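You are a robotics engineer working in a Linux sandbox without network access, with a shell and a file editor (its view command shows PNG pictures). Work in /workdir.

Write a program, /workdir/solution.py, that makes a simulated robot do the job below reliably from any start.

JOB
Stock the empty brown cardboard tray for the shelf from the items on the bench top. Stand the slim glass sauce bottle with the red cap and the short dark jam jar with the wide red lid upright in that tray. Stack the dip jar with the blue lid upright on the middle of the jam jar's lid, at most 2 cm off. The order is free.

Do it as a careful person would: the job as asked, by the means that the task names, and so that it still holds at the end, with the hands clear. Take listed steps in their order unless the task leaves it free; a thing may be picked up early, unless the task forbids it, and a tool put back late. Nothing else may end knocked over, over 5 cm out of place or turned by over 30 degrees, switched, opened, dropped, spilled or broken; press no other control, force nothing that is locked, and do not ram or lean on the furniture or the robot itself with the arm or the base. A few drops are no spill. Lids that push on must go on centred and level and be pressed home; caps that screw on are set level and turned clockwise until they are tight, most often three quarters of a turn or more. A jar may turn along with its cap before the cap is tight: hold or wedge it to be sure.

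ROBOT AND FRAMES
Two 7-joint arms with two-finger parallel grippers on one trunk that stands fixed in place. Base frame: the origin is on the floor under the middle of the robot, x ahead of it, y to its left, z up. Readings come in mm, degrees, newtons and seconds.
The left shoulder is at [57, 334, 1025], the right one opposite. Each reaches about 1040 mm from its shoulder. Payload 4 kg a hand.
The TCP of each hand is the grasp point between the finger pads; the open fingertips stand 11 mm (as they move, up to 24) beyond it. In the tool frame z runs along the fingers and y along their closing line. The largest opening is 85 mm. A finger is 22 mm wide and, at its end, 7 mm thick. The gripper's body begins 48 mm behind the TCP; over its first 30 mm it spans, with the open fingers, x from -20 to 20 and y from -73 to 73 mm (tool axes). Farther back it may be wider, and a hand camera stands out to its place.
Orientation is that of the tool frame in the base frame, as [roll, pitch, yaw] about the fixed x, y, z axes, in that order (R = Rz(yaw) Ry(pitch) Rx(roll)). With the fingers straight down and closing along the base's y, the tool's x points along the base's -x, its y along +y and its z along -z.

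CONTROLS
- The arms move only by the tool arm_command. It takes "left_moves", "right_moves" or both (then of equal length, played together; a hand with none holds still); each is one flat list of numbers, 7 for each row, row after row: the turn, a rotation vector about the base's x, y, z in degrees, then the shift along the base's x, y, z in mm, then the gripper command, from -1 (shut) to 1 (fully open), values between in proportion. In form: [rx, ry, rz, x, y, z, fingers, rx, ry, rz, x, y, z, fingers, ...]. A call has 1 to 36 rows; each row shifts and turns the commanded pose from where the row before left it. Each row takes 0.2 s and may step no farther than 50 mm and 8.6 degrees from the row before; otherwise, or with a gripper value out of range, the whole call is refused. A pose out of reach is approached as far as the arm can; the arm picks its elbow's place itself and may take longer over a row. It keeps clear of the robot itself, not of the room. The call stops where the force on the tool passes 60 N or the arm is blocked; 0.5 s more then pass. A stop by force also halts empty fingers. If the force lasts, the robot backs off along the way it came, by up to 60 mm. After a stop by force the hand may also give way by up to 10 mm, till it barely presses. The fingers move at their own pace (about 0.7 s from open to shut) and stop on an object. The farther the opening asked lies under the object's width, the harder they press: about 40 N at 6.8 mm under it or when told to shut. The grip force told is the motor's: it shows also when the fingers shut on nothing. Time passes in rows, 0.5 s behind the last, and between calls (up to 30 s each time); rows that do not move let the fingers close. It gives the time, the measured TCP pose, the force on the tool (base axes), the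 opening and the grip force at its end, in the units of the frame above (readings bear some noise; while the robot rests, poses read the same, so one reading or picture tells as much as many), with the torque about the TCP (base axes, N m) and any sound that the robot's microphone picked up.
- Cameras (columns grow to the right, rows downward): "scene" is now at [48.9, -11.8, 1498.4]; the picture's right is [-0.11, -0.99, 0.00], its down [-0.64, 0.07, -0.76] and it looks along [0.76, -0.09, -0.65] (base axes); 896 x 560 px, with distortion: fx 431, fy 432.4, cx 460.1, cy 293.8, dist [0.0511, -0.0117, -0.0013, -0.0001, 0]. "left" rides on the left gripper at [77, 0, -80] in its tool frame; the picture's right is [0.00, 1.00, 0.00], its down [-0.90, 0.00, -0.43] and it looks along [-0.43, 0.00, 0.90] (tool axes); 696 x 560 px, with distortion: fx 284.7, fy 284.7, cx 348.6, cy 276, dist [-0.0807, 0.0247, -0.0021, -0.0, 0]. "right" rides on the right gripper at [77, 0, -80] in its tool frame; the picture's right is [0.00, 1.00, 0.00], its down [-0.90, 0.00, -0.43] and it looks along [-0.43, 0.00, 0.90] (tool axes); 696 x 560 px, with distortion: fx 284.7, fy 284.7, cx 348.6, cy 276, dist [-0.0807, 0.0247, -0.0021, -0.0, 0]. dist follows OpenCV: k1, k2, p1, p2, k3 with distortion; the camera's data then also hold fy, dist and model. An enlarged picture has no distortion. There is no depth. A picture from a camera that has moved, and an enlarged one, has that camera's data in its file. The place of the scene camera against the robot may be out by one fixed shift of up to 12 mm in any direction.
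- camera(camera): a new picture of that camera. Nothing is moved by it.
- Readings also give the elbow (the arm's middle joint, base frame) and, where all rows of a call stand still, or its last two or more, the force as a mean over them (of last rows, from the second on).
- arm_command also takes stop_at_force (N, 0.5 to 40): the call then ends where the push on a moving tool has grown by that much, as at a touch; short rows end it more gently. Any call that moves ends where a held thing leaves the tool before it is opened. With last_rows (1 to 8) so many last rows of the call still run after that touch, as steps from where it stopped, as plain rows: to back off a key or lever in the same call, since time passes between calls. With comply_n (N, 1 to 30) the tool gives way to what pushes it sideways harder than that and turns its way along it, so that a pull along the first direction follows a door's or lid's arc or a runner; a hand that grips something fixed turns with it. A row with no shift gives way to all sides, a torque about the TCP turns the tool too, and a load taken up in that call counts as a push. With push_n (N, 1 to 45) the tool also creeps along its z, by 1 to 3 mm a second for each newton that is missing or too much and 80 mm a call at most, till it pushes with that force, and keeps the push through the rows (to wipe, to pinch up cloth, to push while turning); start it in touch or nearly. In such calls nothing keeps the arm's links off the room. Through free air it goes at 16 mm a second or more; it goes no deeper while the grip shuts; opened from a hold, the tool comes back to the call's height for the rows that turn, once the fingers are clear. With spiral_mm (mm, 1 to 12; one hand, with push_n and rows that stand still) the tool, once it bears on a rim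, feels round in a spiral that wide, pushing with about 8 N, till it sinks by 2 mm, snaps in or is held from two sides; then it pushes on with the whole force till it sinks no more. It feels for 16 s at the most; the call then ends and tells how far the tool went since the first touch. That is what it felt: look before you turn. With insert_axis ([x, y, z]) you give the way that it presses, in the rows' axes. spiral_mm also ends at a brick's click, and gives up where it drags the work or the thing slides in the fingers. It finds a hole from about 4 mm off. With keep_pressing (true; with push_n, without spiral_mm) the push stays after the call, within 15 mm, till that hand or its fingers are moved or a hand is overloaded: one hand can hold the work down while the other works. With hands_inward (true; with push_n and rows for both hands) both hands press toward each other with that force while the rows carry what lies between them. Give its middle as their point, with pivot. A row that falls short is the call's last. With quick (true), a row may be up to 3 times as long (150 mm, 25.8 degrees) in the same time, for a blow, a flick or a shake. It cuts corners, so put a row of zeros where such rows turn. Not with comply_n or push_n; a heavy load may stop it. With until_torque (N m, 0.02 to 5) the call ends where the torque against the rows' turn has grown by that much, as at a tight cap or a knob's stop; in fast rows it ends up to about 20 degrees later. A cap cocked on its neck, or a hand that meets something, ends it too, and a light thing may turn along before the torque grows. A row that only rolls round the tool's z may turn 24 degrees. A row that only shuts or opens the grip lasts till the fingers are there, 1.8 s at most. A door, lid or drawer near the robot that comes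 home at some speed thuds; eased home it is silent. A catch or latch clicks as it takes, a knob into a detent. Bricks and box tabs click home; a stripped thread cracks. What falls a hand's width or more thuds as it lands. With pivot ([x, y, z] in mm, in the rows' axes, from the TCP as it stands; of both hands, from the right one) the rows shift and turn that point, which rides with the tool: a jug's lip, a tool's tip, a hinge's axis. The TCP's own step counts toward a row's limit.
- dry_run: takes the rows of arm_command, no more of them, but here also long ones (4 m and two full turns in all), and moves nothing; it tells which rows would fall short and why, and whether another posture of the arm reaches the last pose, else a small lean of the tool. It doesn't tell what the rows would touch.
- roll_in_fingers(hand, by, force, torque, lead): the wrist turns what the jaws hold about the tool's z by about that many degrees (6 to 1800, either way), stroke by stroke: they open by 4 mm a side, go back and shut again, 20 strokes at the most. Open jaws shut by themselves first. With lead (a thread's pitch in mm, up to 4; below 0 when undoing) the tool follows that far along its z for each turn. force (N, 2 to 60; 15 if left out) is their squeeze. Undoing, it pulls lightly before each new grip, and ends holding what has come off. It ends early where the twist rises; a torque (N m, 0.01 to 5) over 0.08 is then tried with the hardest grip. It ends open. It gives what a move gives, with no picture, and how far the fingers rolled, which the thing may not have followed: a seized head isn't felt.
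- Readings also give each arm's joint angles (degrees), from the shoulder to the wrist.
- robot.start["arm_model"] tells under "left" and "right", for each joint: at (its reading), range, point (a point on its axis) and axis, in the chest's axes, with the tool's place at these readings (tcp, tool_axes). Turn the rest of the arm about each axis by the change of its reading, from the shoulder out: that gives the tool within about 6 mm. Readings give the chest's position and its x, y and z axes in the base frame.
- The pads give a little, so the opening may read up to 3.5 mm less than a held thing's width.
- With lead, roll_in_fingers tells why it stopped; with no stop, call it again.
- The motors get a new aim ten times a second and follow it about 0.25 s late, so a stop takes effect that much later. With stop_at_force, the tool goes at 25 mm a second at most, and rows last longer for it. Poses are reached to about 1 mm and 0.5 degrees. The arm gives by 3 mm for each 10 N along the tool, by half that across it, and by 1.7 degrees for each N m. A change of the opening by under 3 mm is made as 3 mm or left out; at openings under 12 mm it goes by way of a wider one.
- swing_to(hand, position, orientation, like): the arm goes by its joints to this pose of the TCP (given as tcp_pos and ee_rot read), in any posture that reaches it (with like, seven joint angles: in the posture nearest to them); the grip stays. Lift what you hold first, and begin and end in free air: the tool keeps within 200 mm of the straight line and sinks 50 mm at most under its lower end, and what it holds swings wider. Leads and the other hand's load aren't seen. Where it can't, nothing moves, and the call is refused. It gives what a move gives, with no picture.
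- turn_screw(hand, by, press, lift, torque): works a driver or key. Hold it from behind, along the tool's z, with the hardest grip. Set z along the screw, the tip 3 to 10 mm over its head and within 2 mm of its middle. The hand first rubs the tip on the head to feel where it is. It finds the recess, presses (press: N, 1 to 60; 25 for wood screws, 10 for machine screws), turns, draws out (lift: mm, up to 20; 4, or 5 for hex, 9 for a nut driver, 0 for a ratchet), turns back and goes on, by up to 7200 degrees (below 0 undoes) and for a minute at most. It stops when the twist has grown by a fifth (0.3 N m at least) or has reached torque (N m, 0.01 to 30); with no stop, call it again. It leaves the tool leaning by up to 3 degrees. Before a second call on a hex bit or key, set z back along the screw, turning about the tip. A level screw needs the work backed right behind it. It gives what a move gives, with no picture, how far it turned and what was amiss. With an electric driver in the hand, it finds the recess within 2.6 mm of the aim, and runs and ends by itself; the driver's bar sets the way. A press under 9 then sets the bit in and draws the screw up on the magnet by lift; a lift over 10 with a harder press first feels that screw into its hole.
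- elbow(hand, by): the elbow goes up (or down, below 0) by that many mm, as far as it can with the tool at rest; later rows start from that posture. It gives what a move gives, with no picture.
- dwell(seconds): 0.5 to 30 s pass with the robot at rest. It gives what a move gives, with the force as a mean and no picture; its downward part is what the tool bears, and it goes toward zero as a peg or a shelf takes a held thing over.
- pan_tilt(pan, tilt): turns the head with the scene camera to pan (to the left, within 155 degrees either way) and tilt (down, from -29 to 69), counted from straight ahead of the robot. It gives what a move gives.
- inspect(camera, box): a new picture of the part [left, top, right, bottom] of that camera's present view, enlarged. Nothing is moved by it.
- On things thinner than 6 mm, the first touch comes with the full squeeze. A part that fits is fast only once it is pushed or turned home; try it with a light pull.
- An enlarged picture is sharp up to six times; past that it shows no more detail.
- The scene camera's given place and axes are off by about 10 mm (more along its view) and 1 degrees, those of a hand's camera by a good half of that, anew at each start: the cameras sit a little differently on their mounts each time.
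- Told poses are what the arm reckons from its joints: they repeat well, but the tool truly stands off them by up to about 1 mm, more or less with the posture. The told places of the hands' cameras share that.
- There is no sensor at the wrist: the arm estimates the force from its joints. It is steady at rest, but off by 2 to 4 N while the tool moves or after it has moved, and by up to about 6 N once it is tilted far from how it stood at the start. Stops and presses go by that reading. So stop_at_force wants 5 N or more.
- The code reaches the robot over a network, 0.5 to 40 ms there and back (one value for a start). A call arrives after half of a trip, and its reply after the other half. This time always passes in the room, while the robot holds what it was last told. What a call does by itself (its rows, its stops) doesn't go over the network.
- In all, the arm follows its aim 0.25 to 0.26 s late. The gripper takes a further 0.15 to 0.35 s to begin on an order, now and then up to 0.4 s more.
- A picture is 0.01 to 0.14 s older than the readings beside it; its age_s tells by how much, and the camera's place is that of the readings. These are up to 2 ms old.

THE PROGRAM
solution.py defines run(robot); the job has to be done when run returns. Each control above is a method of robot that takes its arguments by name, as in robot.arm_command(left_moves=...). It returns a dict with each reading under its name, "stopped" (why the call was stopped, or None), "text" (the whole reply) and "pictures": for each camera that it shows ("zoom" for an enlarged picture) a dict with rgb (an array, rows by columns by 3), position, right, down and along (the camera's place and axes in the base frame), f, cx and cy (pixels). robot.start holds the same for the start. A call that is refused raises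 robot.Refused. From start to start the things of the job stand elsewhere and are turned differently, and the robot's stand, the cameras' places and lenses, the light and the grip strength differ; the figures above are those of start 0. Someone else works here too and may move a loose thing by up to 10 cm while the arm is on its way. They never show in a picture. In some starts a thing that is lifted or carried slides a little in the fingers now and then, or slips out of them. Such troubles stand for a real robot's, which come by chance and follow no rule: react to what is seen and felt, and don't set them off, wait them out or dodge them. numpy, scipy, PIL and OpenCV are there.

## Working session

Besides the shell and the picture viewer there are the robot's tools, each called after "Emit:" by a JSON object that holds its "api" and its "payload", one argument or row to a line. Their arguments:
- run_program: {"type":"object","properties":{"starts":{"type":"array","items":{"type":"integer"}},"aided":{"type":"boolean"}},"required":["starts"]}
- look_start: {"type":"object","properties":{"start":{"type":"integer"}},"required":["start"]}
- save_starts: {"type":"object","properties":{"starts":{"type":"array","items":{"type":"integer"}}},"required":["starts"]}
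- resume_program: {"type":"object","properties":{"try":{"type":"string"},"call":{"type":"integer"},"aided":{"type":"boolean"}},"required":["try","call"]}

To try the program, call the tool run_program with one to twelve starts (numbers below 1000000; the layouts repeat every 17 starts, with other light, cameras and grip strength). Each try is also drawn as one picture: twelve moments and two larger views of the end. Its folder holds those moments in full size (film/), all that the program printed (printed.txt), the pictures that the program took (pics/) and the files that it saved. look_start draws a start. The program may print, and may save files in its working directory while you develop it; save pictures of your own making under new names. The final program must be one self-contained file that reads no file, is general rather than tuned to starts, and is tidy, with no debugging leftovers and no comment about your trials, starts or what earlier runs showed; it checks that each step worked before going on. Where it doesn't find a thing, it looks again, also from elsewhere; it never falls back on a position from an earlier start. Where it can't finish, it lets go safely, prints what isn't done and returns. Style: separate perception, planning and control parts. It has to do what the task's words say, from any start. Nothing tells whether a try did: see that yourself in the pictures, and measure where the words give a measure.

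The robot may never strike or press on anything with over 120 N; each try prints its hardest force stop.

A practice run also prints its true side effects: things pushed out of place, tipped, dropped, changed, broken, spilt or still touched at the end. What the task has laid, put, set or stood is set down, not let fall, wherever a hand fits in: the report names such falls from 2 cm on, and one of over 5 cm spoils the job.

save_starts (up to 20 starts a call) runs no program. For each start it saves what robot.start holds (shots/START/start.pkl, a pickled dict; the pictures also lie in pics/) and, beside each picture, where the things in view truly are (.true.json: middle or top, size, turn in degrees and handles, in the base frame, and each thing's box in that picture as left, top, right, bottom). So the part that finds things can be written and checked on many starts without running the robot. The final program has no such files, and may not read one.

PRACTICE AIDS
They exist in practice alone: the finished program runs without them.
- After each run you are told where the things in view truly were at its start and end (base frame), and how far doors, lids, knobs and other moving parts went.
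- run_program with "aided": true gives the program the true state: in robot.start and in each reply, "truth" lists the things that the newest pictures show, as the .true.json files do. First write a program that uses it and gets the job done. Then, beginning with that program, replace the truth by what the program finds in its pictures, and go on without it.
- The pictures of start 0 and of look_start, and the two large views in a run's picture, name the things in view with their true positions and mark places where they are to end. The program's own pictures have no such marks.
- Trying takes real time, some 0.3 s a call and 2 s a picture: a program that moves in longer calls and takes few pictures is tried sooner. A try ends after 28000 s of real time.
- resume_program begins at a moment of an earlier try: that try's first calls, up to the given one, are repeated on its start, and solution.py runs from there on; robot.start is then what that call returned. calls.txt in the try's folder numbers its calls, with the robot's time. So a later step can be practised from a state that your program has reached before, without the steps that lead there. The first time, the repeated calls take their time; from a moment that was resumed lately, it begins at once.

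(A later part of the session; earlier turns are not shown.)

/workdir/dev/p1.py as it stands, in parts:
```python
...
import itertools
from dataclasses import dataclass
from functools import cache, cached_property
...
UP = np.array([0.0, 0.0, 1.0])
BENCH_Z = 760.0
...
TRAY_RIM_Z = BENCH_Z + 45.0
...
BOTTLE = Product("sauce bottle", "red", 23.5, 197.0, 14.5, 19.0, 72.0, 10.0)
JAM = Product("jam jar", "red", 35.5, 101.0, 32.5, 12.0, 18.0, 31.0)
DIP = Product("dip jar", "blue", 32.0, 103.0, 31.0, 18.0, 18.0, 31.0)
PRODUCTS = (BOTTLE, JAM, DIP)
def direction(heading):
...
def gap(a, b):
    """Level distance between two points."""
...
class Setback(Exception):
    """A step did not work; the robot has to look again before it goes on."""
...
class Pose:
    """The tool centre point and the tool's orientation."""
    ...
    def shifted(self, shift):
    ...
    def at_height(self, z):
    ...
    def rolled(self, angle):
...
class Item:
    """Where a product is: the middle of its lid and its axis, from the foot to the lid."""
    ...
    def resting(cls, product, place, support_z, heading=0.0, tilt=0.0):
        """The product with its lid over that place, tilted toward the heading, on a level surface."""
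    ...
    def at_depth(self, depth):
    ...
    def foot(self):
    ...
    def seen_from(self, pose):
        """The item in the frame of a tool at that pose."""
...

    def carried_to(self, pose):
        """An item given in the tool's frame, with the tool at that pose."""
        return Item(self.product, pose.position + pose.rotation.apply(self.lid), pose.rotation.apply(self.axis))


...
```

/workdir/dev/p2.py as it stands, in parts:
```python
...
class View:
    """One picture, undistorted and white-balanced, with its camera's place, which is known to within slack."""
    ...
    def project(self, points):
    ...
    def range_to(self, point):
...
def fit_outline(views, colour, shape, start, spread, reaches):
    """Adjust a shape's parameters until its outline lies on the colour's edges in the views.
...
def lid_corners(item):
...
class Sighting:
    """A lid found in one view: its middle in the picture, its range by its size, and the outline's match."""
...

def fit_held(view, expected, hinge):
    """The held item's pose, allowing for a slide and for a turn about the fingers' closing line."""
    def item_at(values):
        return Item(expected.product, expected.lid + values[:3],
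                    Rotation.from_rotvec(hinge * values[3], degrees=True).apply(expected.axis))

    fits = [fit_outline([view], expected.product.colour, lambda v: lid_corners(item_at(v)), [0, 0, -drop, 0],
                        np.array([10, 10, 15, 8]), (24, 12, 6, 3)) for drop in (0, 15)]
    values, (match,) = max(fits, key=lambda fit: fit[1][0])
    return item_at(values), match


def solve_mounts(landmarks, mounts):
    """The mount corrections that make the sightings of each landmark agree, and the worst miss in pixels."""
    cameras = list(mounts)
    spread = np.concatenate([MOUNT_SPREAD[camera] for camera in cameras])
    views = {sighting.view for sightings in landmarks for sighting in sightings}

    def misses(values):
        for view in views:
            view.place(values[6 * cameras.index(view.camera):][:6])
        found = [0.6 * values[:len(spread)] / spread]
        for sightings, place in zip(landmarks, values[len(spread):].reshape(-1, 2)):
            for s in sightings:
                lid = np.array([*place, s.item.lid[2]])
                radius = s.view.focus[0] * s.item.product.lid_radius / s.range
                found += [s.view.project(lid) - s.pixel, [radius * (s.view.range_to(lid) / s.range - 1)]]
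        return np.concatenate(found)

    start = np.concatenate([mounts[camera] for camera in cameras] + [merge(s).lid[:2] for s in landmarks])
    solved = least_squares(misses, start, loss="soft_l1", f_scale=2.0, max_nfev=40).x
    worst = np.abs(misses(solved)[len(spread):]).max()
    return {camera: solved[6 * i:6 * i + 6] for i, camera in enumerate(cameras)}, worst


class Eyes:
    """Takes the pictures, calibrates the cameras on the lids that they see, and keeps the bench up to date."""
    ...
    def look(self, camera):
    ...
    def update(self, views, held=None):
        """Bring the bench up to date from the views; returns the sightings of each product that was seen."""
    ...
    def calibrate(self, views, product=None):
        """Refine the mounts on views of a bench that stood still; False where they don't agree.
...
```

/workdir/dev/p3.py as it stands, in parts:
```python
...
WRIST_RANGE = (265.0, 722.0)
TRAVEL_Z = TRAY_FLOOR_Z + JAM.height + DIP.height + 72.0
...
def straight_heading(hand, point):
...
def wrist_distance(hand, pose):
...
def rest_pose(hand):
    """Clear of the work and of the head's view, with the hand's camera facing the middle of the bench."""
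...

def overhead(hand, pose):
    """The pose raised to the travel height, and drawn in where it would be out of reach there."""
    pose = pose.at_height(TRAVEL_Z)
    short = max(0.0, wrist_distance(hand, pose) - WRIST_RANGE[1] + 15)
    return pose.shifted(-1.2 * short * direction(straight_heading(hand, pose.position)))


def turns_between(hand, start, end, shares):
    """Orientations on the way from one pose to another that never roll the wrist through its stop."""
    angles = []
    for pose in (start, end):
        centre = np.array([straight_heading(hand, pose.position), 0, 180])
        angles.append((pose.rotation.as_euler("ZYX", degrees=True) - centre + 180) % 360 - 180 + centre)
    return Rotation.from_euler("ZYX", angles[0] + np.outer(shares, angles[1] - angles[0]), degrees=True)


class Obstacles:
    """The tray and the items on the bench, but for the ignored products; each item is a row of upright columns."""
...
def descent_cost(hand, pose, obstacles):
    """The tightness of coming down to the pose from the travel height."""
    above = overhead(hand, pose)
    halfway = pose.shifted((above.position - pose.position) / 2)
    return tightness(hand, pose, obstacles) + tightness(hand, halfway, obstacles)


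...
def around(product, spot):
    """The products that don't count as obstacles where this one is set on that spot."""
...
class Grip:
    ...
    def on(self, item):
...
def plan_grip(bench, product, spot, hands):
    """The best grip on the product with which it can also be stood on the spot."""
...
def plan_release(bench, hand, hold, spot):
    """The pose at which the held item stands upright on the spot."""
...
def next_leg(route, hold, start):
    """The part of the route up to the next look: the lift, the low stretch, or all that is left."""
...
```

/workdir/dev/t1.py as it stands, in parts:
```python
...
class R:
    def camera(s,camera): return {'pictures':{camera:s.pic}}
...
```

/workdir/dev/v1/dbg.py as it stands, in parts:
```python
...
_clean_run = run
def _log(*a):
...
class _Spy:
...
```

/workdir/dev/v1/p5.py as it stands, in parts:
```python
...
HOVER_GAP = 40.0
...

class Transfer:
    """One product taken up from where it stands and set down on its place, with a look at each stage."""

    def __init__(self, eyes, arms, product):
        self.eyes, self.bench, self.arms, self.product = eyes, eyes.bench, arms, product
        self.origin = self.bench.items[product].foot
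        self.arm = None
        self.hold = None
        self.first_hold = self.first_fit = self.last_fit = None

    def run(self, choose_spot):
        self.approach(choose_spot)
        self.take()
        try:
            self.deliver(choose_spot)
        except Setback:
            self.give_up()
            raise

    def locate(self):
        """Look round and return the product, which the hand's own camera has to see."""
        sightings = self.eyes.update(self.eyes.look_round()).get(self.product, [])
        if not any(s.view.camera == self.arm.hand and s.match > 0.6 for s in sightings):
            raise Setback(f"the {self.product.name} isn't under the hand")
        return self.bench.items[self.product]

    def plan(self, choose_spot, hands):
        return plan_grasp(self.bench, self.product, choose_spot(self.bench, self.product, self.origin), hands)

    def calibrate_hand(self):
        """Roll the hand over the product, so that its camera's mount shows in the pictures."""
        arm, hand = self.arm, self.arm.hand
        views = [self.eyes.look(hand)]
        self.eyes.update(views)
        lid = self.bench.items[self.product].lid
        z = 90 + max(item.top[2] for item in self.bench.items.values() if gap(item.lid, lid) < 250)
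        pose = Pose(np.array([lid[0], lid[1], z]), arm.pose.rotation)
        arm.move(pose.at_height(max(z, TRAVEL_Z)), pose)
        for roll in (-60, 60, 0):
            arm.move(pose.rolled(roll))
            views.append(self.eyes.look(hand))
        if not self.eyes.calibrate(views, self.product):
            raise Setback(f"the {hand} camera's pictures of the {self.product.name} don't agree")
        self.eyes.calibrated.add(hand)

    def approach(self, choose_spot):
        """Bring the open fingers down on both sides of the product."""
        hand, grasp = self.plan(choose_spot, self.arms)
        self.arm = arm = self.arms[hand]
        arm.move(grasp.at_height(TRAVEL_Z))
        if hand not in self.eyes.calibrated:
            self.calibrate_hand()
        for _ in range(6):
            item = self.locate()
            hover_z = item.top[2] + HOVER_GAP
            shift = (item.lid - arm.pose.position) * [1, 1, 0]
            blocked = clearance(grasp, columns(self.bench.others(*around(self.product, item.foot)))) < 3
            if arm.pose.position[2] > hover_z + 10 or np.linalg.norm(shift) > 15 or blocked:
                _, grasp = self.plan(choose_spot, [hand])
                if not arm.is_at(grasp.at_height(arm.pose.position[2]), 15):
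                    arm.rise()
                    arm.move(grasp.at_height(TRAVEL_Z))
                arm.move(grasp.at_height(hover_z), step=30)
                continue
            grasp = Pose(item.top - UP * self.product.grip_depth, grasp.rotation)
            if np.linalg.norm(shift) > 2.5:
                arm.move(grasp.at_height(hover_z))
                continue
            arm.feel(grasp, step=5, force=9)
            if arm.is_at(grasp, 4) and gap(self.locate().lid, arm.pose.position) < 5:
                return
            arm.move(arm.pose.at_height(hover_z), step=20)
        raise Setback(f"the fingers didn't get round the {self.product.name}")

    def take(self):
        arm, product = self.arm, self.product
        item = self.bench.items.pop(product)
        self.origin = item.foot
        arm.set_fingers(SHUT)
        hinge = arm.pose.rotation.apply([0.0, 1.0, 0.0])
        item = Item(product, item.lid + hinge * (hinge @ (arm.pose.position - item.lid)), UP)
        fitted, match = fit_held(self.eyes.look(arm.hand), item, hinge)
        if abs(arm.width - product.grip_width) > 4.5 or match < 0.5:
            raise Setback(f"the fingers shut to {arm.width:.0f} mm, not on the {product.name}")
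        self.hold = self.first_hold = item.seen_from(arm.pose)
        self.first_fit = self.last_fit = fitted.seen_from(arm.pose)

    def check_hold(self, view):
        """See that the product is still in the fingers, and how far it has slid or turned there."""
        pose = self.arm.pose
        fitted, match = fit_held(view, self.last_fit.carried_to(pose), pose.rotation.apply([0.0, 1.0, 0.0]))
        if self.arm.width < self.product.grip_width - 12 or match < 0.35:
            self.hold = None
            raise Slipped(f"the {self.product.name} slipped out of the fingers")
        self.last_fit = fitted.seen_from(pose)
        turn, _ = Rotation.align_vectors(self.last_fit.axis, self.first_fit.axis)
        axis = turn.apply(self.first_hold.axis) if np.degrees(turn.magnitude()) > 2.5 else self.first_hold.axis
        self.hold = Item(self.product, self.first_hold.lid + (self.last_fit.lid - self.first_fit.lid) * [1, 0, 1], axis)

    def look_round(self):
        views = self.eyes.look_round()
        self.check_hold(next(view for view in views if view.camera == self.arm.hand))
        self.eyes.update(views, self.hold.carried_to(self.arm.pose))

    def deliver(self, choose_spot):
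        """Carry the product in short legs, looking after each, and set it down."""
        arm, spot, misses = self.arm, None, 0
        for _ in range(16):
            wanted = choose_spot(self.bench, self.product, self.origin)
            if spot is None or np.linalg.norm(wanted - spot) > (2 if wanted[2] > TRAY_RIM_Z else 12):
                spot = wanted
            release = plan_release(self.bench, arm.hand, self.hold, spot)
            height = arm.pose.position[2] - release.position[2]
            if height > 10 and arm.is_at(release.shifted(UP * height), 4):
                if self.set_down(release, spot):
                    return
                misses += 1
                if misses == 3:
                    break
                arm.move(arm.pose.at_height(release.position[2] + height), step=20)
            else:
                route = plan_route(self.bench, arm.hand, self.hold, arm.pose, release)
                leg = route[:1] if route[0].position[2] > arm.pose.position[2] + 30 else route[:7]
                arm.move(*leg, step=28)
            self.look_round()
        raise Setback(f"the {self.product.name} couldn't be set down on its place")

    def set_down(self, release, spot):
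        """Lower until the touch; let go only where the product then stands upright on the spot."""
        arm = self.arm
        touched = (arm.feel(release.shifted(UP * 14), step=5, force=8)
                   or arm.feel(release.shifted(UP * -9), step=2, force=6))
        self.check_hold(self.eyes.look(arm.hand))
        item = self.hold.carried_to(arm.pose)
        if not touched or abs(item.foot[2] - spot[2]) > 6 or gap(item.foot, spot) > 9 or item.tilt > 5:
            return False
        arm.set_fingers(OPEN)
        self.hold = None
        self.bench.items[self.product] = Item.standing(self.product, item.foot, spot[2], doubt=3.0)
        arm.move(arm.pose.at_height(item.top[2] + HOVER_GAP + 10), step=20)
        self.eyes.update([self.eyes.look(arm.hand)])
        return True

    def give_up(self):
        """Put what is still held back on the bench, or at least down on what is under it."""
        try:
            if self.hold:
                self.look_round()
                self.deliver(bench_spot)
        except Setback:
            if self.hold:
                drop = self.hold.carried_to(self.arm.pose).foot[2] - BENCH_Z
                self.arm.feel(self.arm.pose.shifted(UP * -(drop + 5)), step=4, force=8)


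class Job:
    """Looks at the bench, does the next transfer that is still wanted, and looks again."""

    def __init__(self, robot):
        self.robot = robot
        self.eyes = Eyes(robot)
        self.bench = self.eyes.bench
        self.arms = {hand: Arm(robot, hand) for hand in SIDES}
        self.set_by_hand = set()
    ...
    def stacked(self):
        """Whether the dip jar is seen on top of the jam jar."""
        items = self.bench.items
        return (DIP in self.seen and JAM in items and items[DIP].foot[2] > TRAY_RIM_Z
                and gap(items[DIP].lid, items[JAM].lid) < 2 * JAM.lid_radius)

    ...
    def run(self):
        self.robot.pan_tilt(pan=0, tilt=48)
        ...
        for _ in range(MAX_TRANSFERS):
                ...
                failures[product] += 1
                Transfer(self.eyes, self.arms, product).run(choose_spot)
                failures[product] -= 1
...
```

```bash
cd /workdir/dev; python3 - <<'E'
s=open('p3.py').read()
a=s.index('def overhead'); b=s.index('def turns_between')
s=s[:a]+'''def raised(hand, pose, z=TRAVEL_Z):
    """The pose at that height, drawn in toward the shoulder where it would be out of reach there."""
    pose = pose.at_height(z)
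    short = max(0.0, wrist_distance(hand, pose) - WRIST_RANGE[1] + 5)
    return pose.shifted(-1.2 * short * direction(straight_heading(hand, pose.position)))


'''+s[b:]
s=s.replace('''    above = overhead(hand, pose)
    halfway = pose.shifted((above.position - pose.position) / 2)
''','''    halfway = pose.shifted((raised(hand, pose).position - pose.position) / 2)
''')
open('p3.py','w').write(s.rstrip()+'\n\n')
E
cat > p4.py <<'E'

# ---------------------------------------------------------------- control

OPEN, SHUT = 1.0, -1.0
ROWS_PER_CALL = 36
ELBOW_UP = [0, 15, 0, 105, 0, 25, 0]


class Arm:
    """One arm: turns poses into rows and checks that each move got there."""

    def __init__(self, robot, hand):
        self.robot, self.hand = robot, hand
        self.readings = robot.start
        self.fingers = OPEN

    @property
    def pose(self):
        return Pose(np.array(self.readings[f"{self.hand}_tcp_pos"], float),
                    Rotation.from_euler("xyz", self.readings[f"{self.hand}_ee_rot"], degrees=True))

    @property
    def width(self):
        return self.readings[f"{self.hand}_gripper_width"]

    @property
    def still_row(self):
        return [0, 0, 0, 0, 0, 0, self.fingers]

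    def rows_through(self, poses, step):
        rows = []
        for start, end in itertools.pairwise([self.pose, *poses]):
            shift = end.position - start.position
            for count in itertools.count(int(np.ceil(np.linalg.norm(shift) / step)) or 1):
                rotations = turns_between(self.hand, start, end, np.linspace(0, 1, count + 1))
                turns = (rotations[1:] * rotations[:-1].inv()).as_rotvec(degrees=True)
                if np.linalg.norm(turns, axis=1).max() < 8:
                    break
            rows += [[*turn, *(shift / count), self.fingers] for turn in turns]
        return rows

    def play(self, rows, **options):
        """Run the rows; True where a call was stopped before its end."""
        for first in range(0, len(rows), ROWS_PER_CALL):
            moves = [float(value) for row in rows[first:first + ROWS_PER_CALL] for value in row]
            try:
                self.readings = self.robot.arm_command(**{f"{self.hand}_moves": moves}, **options)
            except self.robot.Refused as refusal:
                raise Setback(f"a move of the {self.hand} arm was refused: {refusal}") from refusal
            if self.readings["stopped"]:
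                return True
        return False

    def is_at(self, pose, within=6.0):
        """Whether the tool is within so many mm and degrees of the pose."""
        turn = np.degrees((pose.rotation * self.pose.rotation.inv()).magnitude())
        return max(np.linalg.norm(pose.position - self.pose.position), turn) < within

    def try_move(self, *poses, step=45.0):
        """Go through the poses and come to rest, so that the next picture is true; True where it got there."""
        return not self.play(self.rows_through(poses, step) + [self.still_row]) and self.is_at(poses[-1])

    def move(self, *poses, step=45.0):
        if not self.try_move(*poses, step=step):
            raise Setback(f"the {self.hand} arm stopped short: {self.readings['stopped'] or 'out of reach'}")

    def feel(self, pose, step, force):
        """Go slowly toward the pose; True where something was touched on the way."""
        return self.play(self.rows_through([pose], step), stop_at_force=force)

    def set_fingers(self, fingers):
        self.fingers = fingers
        for _ in range(3):
            if not self.play([self.still_row]) and (fingers == SHUT or self.width > 82):
                return
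        raise Setback(f"the {self.hand} fingers don't move as told")

    def swing(self, pose):
        try:
            self.readings = self.robot.swing_to(
                hand=self.hand, position=pose.position.tolist(),
                orientation=pose.rotation.as_euler("xyz", degrees=True).tolist(), like=ELBOW_UP)
        except self.robot.Refused as refusal:
            raise Setback(f"the {self.hand} arm can't swing there: {refusal}") from refusal

    def rise(self):
        if self.pose.position[2] < TRAVEL_Z - 10:
            clear = raised(self.hand, self.pose, min(self.pose.position[2] + 70, TRAVEL_Z))
            self.try_move(clear, raised(self.hand, self.pose), step=30.0)

    def rest(self):
        """Go up and back to the rest pose: by the joints from afar, or where a straight move doesn't get there."""
        pose = rest_pose(self.hand)
        if not self.is_at(pose):
            self.rise()
            if self.readings is self.robot.start or not self.try_move(pose):
                self.swing(pose)

E
python3 - <<'E'
s=open('p5.py').read()
a=s.index('class Transfer'); b=s.index('class Job')
s=s[:a]+'''class Transfer:
    """One product taken up from where it is and stood on its place, with a look at each stage."""

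    def __init__(self, eyes, arms, product, choose_spot):
        self.eyes, self.bench, self.arms = eyes, eyes.bench, arms
        self.product, self.choose_spot = product, choose_spot
        self.origin = self.grip = self.arm = None
        self.hold = self.first_hold = self.first_fit = self.last_fit = None

    def run(self):
        self.approach()
        self.take()
        try:
            self.deliver(self.choose_spot)
        except Setback:
            self.give_up()
            raise

    def locate(self):
        """Look round; returns the product and whether the hand's own camera sees it."""
        sightings = self.eyes.update(self.eyes.look_round()).get(self.product)
        if not sightings:
            raise Setback(f"the {self.product.name} is no longer in sight")
        return self.bench.items[self.product], any(s.view.camera == self.arm.hand and s.match > 0.55 for s in sightings)

    def plan(self, hands):
        """Choose the grip; returns the item that it was chosen for."""
        item = self.bench.items[self.product]
        self.origin = item.foot
        hands = [hand for hand in hands if hand in self.eyes.calibrated or not item.fallen]
        self.grip = plan_grip(self.bench, self.product, self.choose_spot(self.bench, self.product, self.origin), hands)
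        return item

    def calibrate_hand(self):
        """Roll the hand over the product, so that its camera's mount shows in the pictures."""
        arm, hand = self.arm, self.arm.hand
        views = [self.eyes.look(hand)]
        self.eyes.update(views)
        lid = self.bench.items[self.product].lid
        z = 90 + max(item.top_z for item in self.bench.items.values() if gap(item.lid, lid) < 250)
        pose = raised(hand, Pose(lid, arm.pose.rotation), z)
        arm.move(raised(hand, pose, max(z, TRAVEL_Z)), pose)
        for roll in (-60, 60, 0):
            arm.move(pose.rolled(roll))
            views.append(self.eyes.look(hand))
        if not self.eyes.calibrate(views, self.product):
            raise Setback(f"the {hand} camera's pictures of the {self.product.name} don't agree")
        self.eyes.calibrated.add(hand)

    def approach(self):
        """Bring the open fingers down on both sides of the product, following it if it is moved."""
        planned = self.plan(self.arms)
        hand = self.grip.hand
        self.arm = arm = self.arms[hand]
        arm.move(raised(hand, self.grip.on(planned)))
        if hand not in self.eyes.calibrated:
            self.calibrate_hand()
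        for _ in range(8):
            item, under_hand = self.locate()
            obstacles = Obstacles(self.bench, *around(self.product, item.foot))
            if gap(item.foot, planned.foot) > 15 or np.isinf(descent_cost(hand, self.grip.on(item), obstacles)):
                planned = self.plan([hand])
            grasp = self.grip.on(item)
            hover = raised(hand, grasp, item.top_z + HOVER_GAP)
            if not arm.is_at(hover, 3.5):
                if not arm.is_at(raised(hand, hover, arm.pose.position[2]), 20):
                    arm.rise()
                    arm.move(raised(hand, hover))
                arm.move(hover, step=30)
            elif under_hand:
                arm.feel(grasp, step=5, force=9)
                if arm.is_at(grasp, 4) and self.is_between_fingers(self.locate()[0]):
                    return
                arm.move(hover, step=20)
        raise Setback(f"the fingers didn't get round the {self.product.name}")

    def is_between_fingers(self, item):
        miss = self.arm.pose.rotation.inv().apply(item.at_depth(self.grip.depth) - self.arm.pose.position)
        return (np.abs(miss) < [7, 46 - self.product.radius, 12]).all()

    def take(self):
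        arm, product = self.arm, self.product
        item = self.bench.items.pop(product)
        self.origin = item.foot
        arm.set_fingers(SHUT)
        hold = item.seen_from(arm.pose).centred()
        fitted, match = fit_held(self.eyes.look(arm.hand), hold, arm.pose)
        if abs(arm.width - self.grip.width(product)) > 4.5 or match < 0.5:
            raise Setback(f"the fingers shut to {arm.width:.0f} mm, not on the {product.name}")
        self.hold = self.first_hold = hold
        self.first_fit = self.last_fit = fitted

    def check_hold(self, view):
        """See that the product is still in the fingers, and how far it has slid or turned there."""
        if self.arm.width < 2 * self.product.lid_radius - 12:
            self.hold = None
            raise Setback(f"the {self.product.name} slipped out of the fingers")
        fitted, match = fit_held(view, self.last_fit, self.arm.pose)
        if match < 0.35:
            raise Setback(f"the {self.product.name} doesn't show in the fingers")
        self.last_fit = fitted
        self.hold = hold_after_slide(self.first_hold, self.first_fit, fitted)

    def look_round(self):
        views = self.eyes.look_round()
        self.check_hold(next(view for view in views if view.camera == self.arm.hand))
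        self.eyes.update(views, self.hold.carried_to(self.arm.pose))

    def deliver(self, choose_spot):
        """Carry the product in legs, looking after each, and set it down."""
        arm, spot, misses = self.arm, None, 0
        for _ in range(16):
            wanted = choose_spot(self.bench, self.product, self.origin)
            if spot is None or np.linalg.norm(wanted - spot) > (2 if wanted[2] > TRAY_RIM_Z else 12):
                spot = wanted
            release = plan_release(self.bench, arm.hand, self.hold, spot)
            above = release.at_height(arm.pose.position[2])
            if above.position[2] > release.position[2] + 8 and arm.is_at(above, 4):
                if self.set_down(release, spot):
                    return
                misses += 1
                if misses == 3:
                    break
                arm.move(arm.pose.at_height(above.position[2]), step=20)
            else:
                route = plan_route(self.bench, arm.hand, self.hold, arm.pose, release)
                arm.move(*next_leg(route, self.hold, arm.pose), step=35)
            self.look_round()
        raise Setback(f"the {self.product.name} couldn't be set down on its place")

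    def set_down(self, release, spot):
        """Lower until the touch; let go only where the product then stands upright on the spot."""
        arm = self.arm
        touched = (arm.feel(release.shifted(UP * 10), step=5, force=8)
                   or arm.feel(release.shifted(UP * -9), step=2, force=6))
        self.check_hold(self.eyes.look(arm.hand))
        item = self.hold.carried_to(arm.pose)
        if not touched or abs(item.foot[2] - spot[2]) > 6 or gap(item.foot, spot) > 9 or item.tilt > 5:
            return False
        arm.set_fingers(OPEN)
        self.hold = None
        self.bench.items[self.product] = replace(Item.resting(self.product, item.foot, spot[2]), doubt=3.0)
        self.back_off(item)
        self.eyes.update([self.eyes.look(arm.hand)])
        return True

    def back_off(self, item):
        """Draw the open fingers away from the item: backward where it reaches up to the hand, then up."""
        pose = self.arm.pose
        if self.grip.lean > 45:
            pose = pose.shifted(pose.rotation.apply(UP * -25))
        self.arm.move(pose, raised(self.arm.hand, pose, item.top_z + HOVER_GAP + 10), step=20)

    def give_up(self):
        """Put what is still held back on the bench, or at least down on what is under it."""
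        try:
            if self.hold:
                self.arm.set_fingers(SHUT)
                self.look_round()
                self.deliver(bench_spot)
        except Setback:
            if self.hold:
                drop = self.hold.carried_to(self.arm.pose).bottom_z - BENCH_Z
                self.arm.feel(self.arm.pose.shifted(UP * -(drop + 5)), step=4, force=8)


'''+s[b:]
s=s.replace("Transfer(self.eyes, self.arms, product).run(choose_spot)","Transfer(self.eyes, self.arms, product, choose_spot).run()")
s=s.replace('''                arm.set_fingers(OPEN)
            arm.rest()

    def missing''','''                arm.set_fingers(OPEN)
        for arm in self.arms.values():
            arm.rest()

    def missing''')
s=s.replace("items[DIP].foot[2] > TRAY_RIM_Z","items[DIP].bottom_z > TRAY_RIM_Z")
open('p5.py','w').write(s)

s=open('p1.py').read()
s=s.replace("from dataclasses import dataclass","from dataclasses import dataclass, replace")
s=s.replace('''    def carried_to(self, pose):''','''    def centred(self):
        """An item given in the tool's frame, as the fingers square it up when they shut."""
        axis = self.axis * [1, 0, 1]
        return Item(self.product, self.lid * [1, 0, 1], axis / np.linalg.norm(axis))

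    def carried_to(self, pose):''')
open('p1.py','w').write(s)

s=open('p2.py').read()
a=s.index('def fit_held'); b=s.index('def solve_mounts')
s=s[:a]+'''def fit_held(view, hold, pose):
    """The held item in the tool's frame and the match, allowing for a slide and a turn about the closing line."""
    def hold_at(values):
        return Item(hold.product, hold.lid + values[:3], Rotation.from_euler("y", values[3], degrees=True).apply(hold.axis))

    fits = [fit_outline([view], hold.product.colour, lambda v: lid_corners(hold_at(v).carried_to(pose)),
                        [*(-drop * hold.axis), 0], np.array([12, 10, 12, 8]), (24, 12, 6, 3)) for drop in (0, 15)]
    values, (match,) = max(fits, key=lambda fit: fit[1][0])
    return hold_at(values), match


def hold_after_slide(first_hold, first_fit, fit):
    """The first hold, changed by as much as the fits differ.

    A lid's outline tells little of its tilt, a small cap's least of all, so a turn counts only
    where it is large or a jar has plainly slid.
    """
    slide = (fit.lid - first_fit.lid) * [1, 0, 1]
    turn, _ = Rotation.align_vectors(fit.axis, first_fit.axis)
    plain = np.linalg.norm(slide) > 2.2 and fit.product is not BOTTLE
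    axis = turn.apply(first_hold.axis) if plain or np.degrees(turn.magnitude()) > 10 else first_hold.axis
    return Item(fit.product, first_hold.lid + slide, axis)


'''+s[b:]
open('p2.py','w').write(s)
E
./build.sh; cat > x_fault.py <<'E'

# fault injection: let go of one product at a chosen point of its carry
import os as _os
class _Fault(_Spy):
    plan=None
    def __getattr__(s,n):
        a=_Spy.__getattr__(s,n)
        if n=='camera':
            def cam(**k):
                r=a(**k); p=r['pictures'][k['camera']]
                if s.plan.get('done') and len(_REC)<120:
                    _REC.append(dict(cam=k['camera'],pic={kk:(cv2.imencode('.png',v)[1] if kk=='rgb' else v) for kk,v in p.items()},truth=r.get('truth'),T=dict(s.T),t=s.t,mounts={c:m.copy() for c,m in _JOB[0].eyes.mounts.items()},calibrated=set(_JOB[0].eyes.calibrated),tray=_JOB[0].bench.tray and (_JOB[0].bench.tray.centre,_JOB[0].bench.tray.heading)))
                return r
            return cam
        if n!='arm_command': return a
        def call(**k):
            P=s.plan; key='left_moves' if 'left_moves' in k else 'right_moves'
            T=_CUR[0]
            if T and T.hold and T.product is P['product'] and not P.get('done'):
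                rows=np.array(k[key]).reshape(-1,7)
                for i,row in enumerate(rows):
                    P['run']=P.get('run',0)+np.linalg.norm(row[3:6])
                    if P['run']>P['at']:
                        P['done']=True
                        rows=np.vstack([rows[:i+2],np.tile([0,0,0,0,0,0,-1.],(2,1))])
                        rows[max(i-1,0):,6]=min(1,(T.arm.width+10)/42.5-1)
                        _log('FAULT',P['product'].name,P['at'])
                        k2=dict(k); k2[key]=rows.ravel().tolist(); k2.pop('stop_at_force',None)
                        r=dict(a(**k2)); r['stopped']=r['stopped'] or 'the held thing left the tool'
                        return r
            return a(**k)
        return call
_REC=[]; _CUR=[None]; _JOB=[None]
_ti=Transfer.__init__
def _tinit(s,*a): _ti(s,*a); _CUR[0]=s
Transfer.__init__=_tinit
_ji=Job.__init__
def _jinit(s,*a): _ji(s,*a); _JOB[0]=s
Job.__init__=_jinit
_pr=plan_route
def plan_route(bench,hand,hold,start,release):
    r=_pr(bench,hand,hold,start,release); P=_Fault.plan
    if hold.product is P['product'] and P['at'] is None:
        pts=np.array([start.position]+[p.position for p in r]); L=np.linalg.norm(np.diff(pts,axis=0),axis=1).sum()
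        P['at']=round(L*P['share'])
    return r
def run(robot):
    seed=int(abs(robot.start['left_tcp_pos'][0]*1000+robot.start['pictures']['scene']['f']*977))
    rng=np.random.default_rng(seed)
    _Fault.plan=dict(product=PRODUCTS[rng.integers(3)],share=rng.uniform(*_SHARE),at=None)
    try: _clean_run(_Fault(robot))
    finally: _pk.dump(_REC,open('rec.pkl','wb'))
_SHARE=(0.1,1.0)
E
cat > x_truthfallen.py <<'E'

# fallen items from the truth
_sight=Eyes.sight
_LID={'red chilli sauce cap':BOTTLE,'small jam lid':JAM,'mint dip lid':DIP}
_BODY={'red chilli sauce bottle':BOTTLE,'small jam jar':JAM,'mint dip jar':DIP}
_look=Eyes.look
def _look2(s,camera):
    r=s.robot.camera(camera=camera)
    slack = 7.0 if camera in s.calibrated else 28.0
    v=View(camera,r['pictures'][camera],s.mounts[camera],slack*(1.6 if camera=='scene' else 1.0)); v.truth=r['truth']; return v
Eyes.look=_look2
def _sight2(s,views,held=None):
    seen=_sight(s,views,held)
    for p in PRODUCTS:
        if held and p is held.product: continue
        out=[]
        for v in views:
            lid=[t for t in v.truth if _LID.get(t['name']) is p]; body=[t for t in v.truth if _BODY.get(t['name']) is p]
            if body and body[0].get('tilt',0)>20:
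                seen.pop(p,None)
                if lid:
                    l=np.array(lid[0]['centre']); ax=l-body[0]['centre']; ax/=np.linalg.norm(ax)
                    out.append(Sighting(v,Item(p,l,ax,1.0),v.project(l),v.range_to(l),0.74))
        if out: seen[p]=out*2
    return seen
Eyes.sight=_sight2
_merge=merge
def merge(ss): return ss[0].item if ss[0].item.fallen else _merge(ss)
E
cat x_fault.py x_truthfallen.py > x_ft.py; ./build.sh x_ft.py
```

```text
1211 clean.py
1211 clean.py
```

Emit:
{"api": "run_program", "payload": {
  "starts": [100,101,102,103,104,105,106,107],
  "aided": true
}}

```text
start 100: the program ran to its end; ended at 168 s after 182 calls; force stops 0; side effects: none; picture: runs/010_start100/film.png
truly, at the start (base frame, mm): red chilli sauce bottle middle [680.0, -491.0, 857.0], turned -145.0 degrees; delivery tray top [686.0, 31.0, 764.0], turned -92.0 degrees; small jam jar middle [729.0, 343.0, 809.0], turned -165.0 degrees; mint dip jar middle [582.0, -418.0, 810.0], turned 118.0 degrees; small jam lid middle [729.0, 343.0, 855.0], turned -165.0 degrees; mint dip lid middle [582.0, -418.0, 854.0], turned 118.0 degrees; red chilli sauce cap middle [680.0, -491.0, 948.0], turned -145.0 degrees
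truly, at the end (base frame, mm): red chilli sauce bottle middle [733.0, -61.0, 861.0], turned 24.0 degrees; delivery tray top [686.0, 31.0, 764.0], turned -92.0 degrees; small jam jar middle [672.0, 75.0, 813.0], turned 172.0 degrees; mint dip jar middle [670.0, 77.0, 915.0], turned 156.0 degrees; small jam lid middle [672.0, 75.0, 859.0], turned 172.0 degrees; mint dip lid middle [670.0, 77.0, 960.0], turned 156.0 degrees; red chilli sauce cap middle [733.0, -61.0, 952.0], turned 24.0 degrees
truly, parts that move: spray bottle trigger turns from 0 (shut) to 20 (open) degrees: -0 at the start, -0 to -0 on the way, -0 at the end; relish carton front flap turns from 0 (shut) to 150 (open) degrees: -0 at the start, -0 to -0 on the way, -0 at the end; right stock cupboard door turns from 0 (shut) to 108 (open) degrees: 0 at the start, 0 to 0 on the way, 0 at the end; clear key slides from 0 (shut) to 3 (open) mm: -0 at the start, -0 to -0 on the way, -0 at the end; power switch slides from 0 (shut) to 10 (open) mm: 10 at the start, 10 to 10 on the way, 10 at the end; print key slides from 0 (shut) to 3 (open) mm: -0 at the start, -0 to -0 on the way, -0 at the end; left stock cupboard door turns from 0 (shut) to 108 (open) degrees: 0 at the start, 0 to 0 on the way, 0 at the end
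Looking again: the right arm stopped short: the held thing left the tool.
Done: bottle and jam jar stand in the tray, the dip jar 3 mm off the lid's middle.

start 101: the program ran to its end; ended at 183 s after 195 calls; force stops 0; side effects: none; picture: runs/010_start101/film.png
truly, at the start (base frame, mm): red chilli sauce bottle middle [622.0, -189.0, 857.0], turned -55.0 degrees; delivery tray top [650.0, 50.0, 764.0], turned -90.0 degrees; small jam jar middle [570.0, 287.0, 809.0], turned -32.0 degrees; mint dip jar middle [564.0, -301.0, 810.0], turned -45.0 degrees; small jam lid middle [570.0, 287.0, 855.0], turned -32.0 degrees; red chilli sauce cap middle [622.0, -189.0, 948.0], turned -55.0 degrees; mint dip lid middle [564.0, -301.0, 854.0], turned -45.0 degrees; cardboard delivery tray middle [650.0, 50.0, 782.0], turned -90.0 degrees
truly, at the end (base frame, mm): red chilli sauce bottle middle [695.0, -43.0, 861.0], turned -42.0 degrees; delivery tray top [650.0, 50.0, 764.0], turned -90.0 degrees; small jam jar middle [631.0, 93.0, 813.0], turned -48.0 degrees; mint dip jar middle [630.0, 93.0, 915.0], turned -13.0 degrees; small jam lid middle [631.0, 93.0, 859.0], turned -48.0 degrees; mint dip lid middle [630.0, 93.0, 960.0], turned -13.0 degrees; red chilli sauce cap middle [695.0, -43.0, 952.0], turned -42.0 degrees; microfibre cloth middle [829.0, -399.0, 773.0], its own corners [[839.0, -330.0, 763.0], [908.0, -427.0, 774.0], [835.0, -513.0, 778.0], [715.0, -352.0, 763.0]], 56% lying open
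truly, parts that move: left stock cupboard door turns from 0 (shut) to 108 (open) degrees: 0 at the start, 0 to 0 on the way, 0 at the end; relish carton front flap turns from 0 (shut) to 150 (open) degrees: -0 at the start, -0 to -0 on the way, -0 at the end; right stock cupboard door turns from 0 (shut) to 108 (open) degrees: 0 at the start, 0 to 0 on the way, 0 at the end
Looking again: the left arm stopped short: out of reach.
Looking again: the left arm stopped short: out of reach.
Looking again: the left arm stopped short: the held thing left the tool.
Looking again: the left arm stopped short: stopped in row 3 (left hand): the held thing left the tool; the commanded pose is now the measured one.
Done: bottle and jam jar stand in the tray, the dip jar 1 mm off the lid's middle.

start 102: the program ran to its end; ended at 155 s after 155 calls; force stops 0; side effects: none; picture: runs/010_start102/film.png
truly, at the start (base frame, mm): red chilli sauce bottle middle [553.0, -138.0, 857.0], turned 137.0 degrees; delivery tray top [602.0, 68.0, 764.0], turned -85.0 degrees; small jam jar middle [654.0, 337.0, 809.0], turned 147.0 degrees; mint dip jar middle [713.0, -261.0, 810.0], turned 117.0 degrees; small jam lid middle [654.0, 337.0, 855.0], turned 147.0 degrees; red chilli sauce cap middle [553.0, -138.0, 948.0], turned 137.0 degrees; cardboard delivery tray middle [602.0, 68.0, 782.0], turned -85.0 degrees
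truly, at the end (base frame, mm): red chilli sauce bottle middle [656.0, -16.0, 861.0], turned -91.0 degrees; delivery tray top [602.0, 68.0, 764.0], turned -85.0 degrees; small jam jar middle [590.0, 127.0, 813.0], turned 118.0 degrees; mint dip jar middle [590.0, 129.0, 915.0], turned 146.0 degrees; small jam lid middle [590.0, 127.0, 859.0], turned 118.0 degrees; mint dip lid middle [590.0, 129.0, 960.0], turned 146.0 degrees; red chilli sauce cap middle [656.0, -16.0, 952.0], turned -91.0 degrees
truly, parts that move: relish carton front flap turns from 0 (shut) to 150 (open) degrees: -0 at the start, -0 to -0 on the way, -0 at the end; left stock cupboard door turns from 0 (shut) to 108 (open) degrees: 0 at the start, 0 to 0 on the way, 0 at the end; clear key slides from 0 (shut) to 3 (open) mm: -0 at the start, -0 to -0 on the way, -0 at the end; power switch slides from 0 (shut) to 10 (open) mm: 10 at the start, 10 to 10 on the way, 10 at the end; print key slides from 0 (shut) to 3 (open) mm: -0 at the start, -0 to -0 on the way, -0 at the end; spray bottle trigger turns from 0 (shut) to 20 (open) degrees: -0 at the start, -0 to -0 on the way, -0 at the end; relish carton right flap turns from 0 (shut) to 150 (open) degrees: -0 at the start, -0 to -0 on the way, -0 at the end; right stock cupboard door turns from 0 (shut) to 108 (open) degrees: 0 at the start, 0 to 0 on the way, 0 at the end
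Looking again: the left arm stopped short: the held thing left the tool.
Done: bottle and jam jar stand in the tray, the dip jar 2 mm off the lid's middle.

start 103: the program ran to its end; ended at 149 s after 158 calls; force stops 0; side effects: none; picture: runs/010_start103/film.png
truly, at the start (base frame, mm): red chilli sauce bottle middle [769.0, -216.0, 857.0], turned -73.0 degrees; delivery tray top [709.0, 64.0, 764.0], turned -88.0 degrees; small jam jar middle [683.0, 387.0, 809.0], turned -162.0 degrees; mint dip jar middle [629.0, -320.0, 810.0], turned 105.0 degrees; small jam lid middle [683.0, 387.0, 855.0], turned -162.0 degrees; mint dip lid middle [629.0, -320.0, 854.0], turned 105.0 degrees
truly, at the end (base frame, mm): red chilli sauce bottle middle [760.0, -26.0, 861.0], turned -59.0 degrees; delivery tray top [709.0, 64.0, 764.0], turned -89.0 degrees; small jam jar middle [693.0, 109.0, 813.0], turned 174.0 degrees; mint dip jar middle [694.0, 109.0, 915.0], turned 132.0 degrees; small jam lid middle [693.0, 109.0, 859.0], turned 174.0 degrees; mint dip lid middle [694.0, 109.0, 960.0], turned 132.0 degrees
truly, parts that move: relish carton front flap turns from 0 (shut) to 150 (open) degrees: -0 at the start, -0 to -0 on the way, -0 at the end; spray bottle trigger turns from 0 (shut) to 20 (open) degrees: -0 at the start, -0 to -0 on the way, -0 at the end; relish carton right flap turns from 0 (shut) to 150 (open) degrees: -0 at the start, -0 to -0 on the way, -0 at the end; power switch slides from 0 (shut) to 10 (open) mm: 10 at the start, 10 to 10 on the way, 10 at the end; clear key slides from 0 (shut) to 3 (open) mm: -0 at the start, -0 to -0 on the way, -0 at the end; print key slides from 0 (shut) to 3 (open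) mm: -0 at the start, -0 to -0 on the way, -0 at the end; left stock cupboard door turns from 0 (shut) to 108 (open) degrees: 0 at the start, 0 to 0 on the way, 0 at the end; right stock cupboard door turns from 0 (shut) to 108 (open) degrees: 0 at the start, 0 to 0 on the way, 0 at the end
Looking again: the right arm stopped short: the held thing left the tool.
Done: bottle and jam jar stand in the tray, the dip jar 0 mm off the lid's middle.

start 104: the program ran to its end; ended at 146 s after 158 calls; force stops 0; side effects: none; picture: runs/010_start104/film.png
truly, at the start (base frame, mm): red chilli sauce bottle middle [706.0, -438.0, 857.0], turned 64.0 degrees; delivery tray top [659.0, 111.0, 764.0], turned 0.0 degrees; small jam jar middle [705.0, 325.0, 809.0], turned -15.0 degrees; mint dip jar middle [590.0, -270.0, 810.0], turned -33.0 degrees; small jam lid middle [705.0, 325.0, 855.0], turned -15.0 degrees; mint dip lid middle [590.0, -270.0, 854.0], turned -33.0 degrees; cardboard delivery tray middle [659.0, 111.0, 782.0], turned 0.0 degrees; red chilli sauce cap middle [706.0, -438.0, 948.0], turned 64.0 degrees
truly, at the end (base frame, mm): red chilli sauce bottle middle [749.0, 64.0, 861.0], turned 103.0 degrees; delivery tray top [659.0, 111.0, 764.0], turned 0.0 degrees; small jam jar middle [629.0, 147.0, 813.0], turned -32.0 degrees; mint dip jar middle [630.0, 146.0, 915.0], turned -1.0 degrees; small jam lid middle [629.0, 147.0, 859.0], turned -32.0 degrees; mint dip lid middle [630.0, 146.0, 960.0], turned -1.0 degrees; red chilli sauce cap middle [749.0, 64.0, 952.0], turned 103.0 degrees
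truly, parts that move: spray bottle trigger turns from 0 (shut) to 20 (open) degrees: -0 at the start, -0 to -0 on the way, -0 at the end; relish carton front flap turns from 0 (shut) to 150 (open) degrees: -0 at the start, -0 to -0 on the way, -0 at the end; clear key slides from 0 (shut) to 3 (open) mm: -0 at the start, -0 to -0 on the way, -0 at the end; power switch slides from 0 (shut) to 10 (open) mm: 10 at the start, 10 to 10 on the way, 10 at the end; print key slides from 0 (shut) to 3 (open) mm: -0 at the start, -0 to -0 on the way, -0 at the end; left stock cupboard door turns from 0 (shut) to 108 (open) degrees: 0 at the start, 0 to 0 on the way, 0 at the end; right stock cupboard door turns from 0 (shut) to 108 (open) degrees: 0 at the start, 0 to 0 on the way, 0 at the end
Looking again: the left arm stopped short: the held thing left the tool.
Done: bottle and jam jar stand in the tray, the dip jar 1 mm off the lid's middle.

start 105: the program ran to its end; ended at 177 s after 174 calls; force stops 0; side effects: none; picture: runs/010_start105/film.png
truly, at the start (base frame, mm): red chilli sauce bottle middle [644.0, -180.0, 857.0], turned -133.0 degrees; delivery tray top [617.0, 86.0, 764.0], turned -81.0 degrees; small jam jar middle [682.0, 328.0, 809.0], turned 75.0 degrees; mint dip jar middle [659.0, -284.0, 810.0], turned -96.0 degrees; small jam lid middle [682.0, 328.0, 855.0], turned 75.0 degrees; cardboard delivery tray middle [617.0, 86.0, 782.0], turned -81.0 degrees
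truly, at the end (base frame, mm): red chilli sauce bottle middle [677.0, 4.0, 861.0], turned -139.0 degrees; delivery tray top [617.0, 86.0, 764.0], turned -81.0 degrees; small jam jar middle [618.0, 85.0, 813.0], turned 51.0 degrees; mint dip jar middle [618.0, 86.0, 915.0], turned -109.0 degrees; small jam lid middle [618.0, 85.0, 859.0], turned 51.0 degrees; mint dip lid middle [618.0, 86.0, 960.0], turned -109.0 degrees; microfibre cloth middle [829.0, -399.0, 773.0], its own corners [[839.0, -330.0, 763.0], [908.0, -427.0, 774.0], [835.0, -513.0, 778.0], [715.0, -352.0, 763.0]], 56% lying open
truly, parts that move: clear key slides from 0 (shut) to 3 (open) mm: -0 at the start, -0 to -0 on the way, -0 at the end; print key slides from 0 (shut) to 3 (open) mm: -0 at the start, -0 to -0 on the way, -0 at the end; power switch slides from 0 (shut) to 10 (open) mm: 10 at the start, 10 to 10 on the way, 10 at the end; spray bottle trigger turns from 0 (shut) to 20 (open) degrees: -0 at the start, -0 to -0 on the way, -0 at the end; relish carton front flap turns from 0 (shut) to 150 (open) degrees: -0 at the start, -0 to -0 on the way, -0 at the end; right stock cupboard door turns from 0 (shut) to 108 (open) degrees: 0 at the start, 0 to 0 on the way, 0 at the end
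Looking again: the left arm stopped short: out of reach.
Looking again: the left arm stopped short: out of reach.
Looking again: the left arm stopped short: the held thing left the tool.
Done: bottle and jam jar stand in the tray, the dip jar 2 mm off the lid's middle.

start 106: the program ran to its end; ended at 147 s after 158 calls; force stops 0; side effects: none; picture: runs/010_start106/film.png
truly, at the start (base frame, mm): red chilli sauce bottle middle [737.0, -319.0, 857.0], turned 44.0 degrees; delivery tray top [666.0, -39.0, 764.0], turned -86.0 degrees; small jam jar middle [623.0, 329.0, 809.0], turned -169.0 degrees; mint dip jar middle [635.0, -385.0, 810.0], turned -91.0 degrees; small jam lid middle [623.0, 329.0, 855.0], turned -169.0 degrees
truly, at the end (base frame, mm): red chilli sauce bottle middle [720.0, -131.0, 861.0], turned 60.0 degrees; delivery tray top [666.0, -39.0, 764.0], turned -86.0 degrees; small jam jar middle [650.0, -1.0, 813.0], turned 165.0 degrees; mint dip jar middle [647.0, -1.0, 915.0], turned -17.0 degrees; small jam lid middle [650.0, -1.0, 859.0], turned 165.0 degrees; red chilli sauce cap middle [720.0, -131.0, 952.0], turned 60.0 degrees
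truly, parts that move: relish carton front flap turns from 0 (shut) to 150 (open) degrees: -0 at the start, -0 to -0 on the way, -0 at the end; spray bottle trigger turns from 0 (shut) to 20 (open) degrees: -0 at the start, -0 to -0 on the way, -0 at the end; left stock cupboard door turns from 0 (shut) to 108 (open) degrees: 0 at the start, 0 to 0 on the way, 0 at the end; right stock cupboard door turns from 0 (shut) to 108 (open) degrees: 0 at the start, 0 to 0 on the way, 0 at the end
Looking again: the right arm stopped short: the held thing left the tool.
Done: bottle and jam jar stand in the tray, the dip jar 3 mm off the lid's middle.

start 107: the program ran to its end; ended at 147 s after 158 calls; force stops 0; side effects: none; picture: runs/010_start107/film.png
truly, at the start (base frame, mm): red chilli sauce bottle middle [767.0, -257.0, 857.0], turned -149.0 degrees; delivery tray top [620.0, -17.0, 764.0], turned -84.0 degrees; small jam jar middle [705.0, 344.0, 809.0], turned -110.0 degrees; mint dip jar middle [635.0, -371.0, 810.0], turned 30.0 degrees; small jam lid middle [705.0, 344.0, 855.0], turned -110.0 degrees
truly, at the end (base frame, mm): red chilli sauce bottle middle [684.0, -105.0, 861.0], turned -135.0 degrees; delivery tray top [620.0, -18.0, 764.0], turned -84.0 degrees; small jam jar middle [603.0, 19.0, 813.0], turned -146.0 degrees; mint dip jar middle [602.0, 22.0, 915.0], turned 68.0 degrees; small jam lid middle [603.0, 19.0, 859.0], turned -146.0 degrees; red chilli sauce cap middle [684.0, -105.0, 952.0], turned -135.0 degrees; mint dip lid middle [602.0, 22.0, 960.0], turned 68.0 degrees
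truly, parts that move: relish carton front flap turns from 0 (shut) to 150 (open) degrees: -0 at the start, -0 to -0 on the way, -0 at the end; spray bottle trigger turns from 0 (shut) to 20 (open) degrees: -0 at the start, -0 to -0 on the way, -0 at the end; relish carton right flap turns from 0 (shut) to 150 (open) degrees: -0 at the start, -0 to -0 on the way, -0 at the end; clear key slides from 0 (shut) to 3 (open) mm: -0 at the start, -0 to -0 on the way, -0 at the end; print key slides from 0 (shut) to 3 (open) mm: -0 at the start, -0 to -0 on the way, -0 at the end; power switch slides from 0 (shut) to 10 (open) mm: 10 at the start, 10 to 10 on the way, 10 at the end; left stock cupboard door turns from 0 (shut) to 108 (open) degrees: 0 at the start, 0 to 0 on the way, 0 at the end; right stock cupboard door turns from 0 (shut) to 108 (open) degrees: 0 at the start, 0 to 0 on the way, 0 at the end
Looking again: the left arm stopped short: the held thing left the tool.
Done: bottle and jam jar stand in the tray, the dip jar 2 mm off the lid's middle.
```

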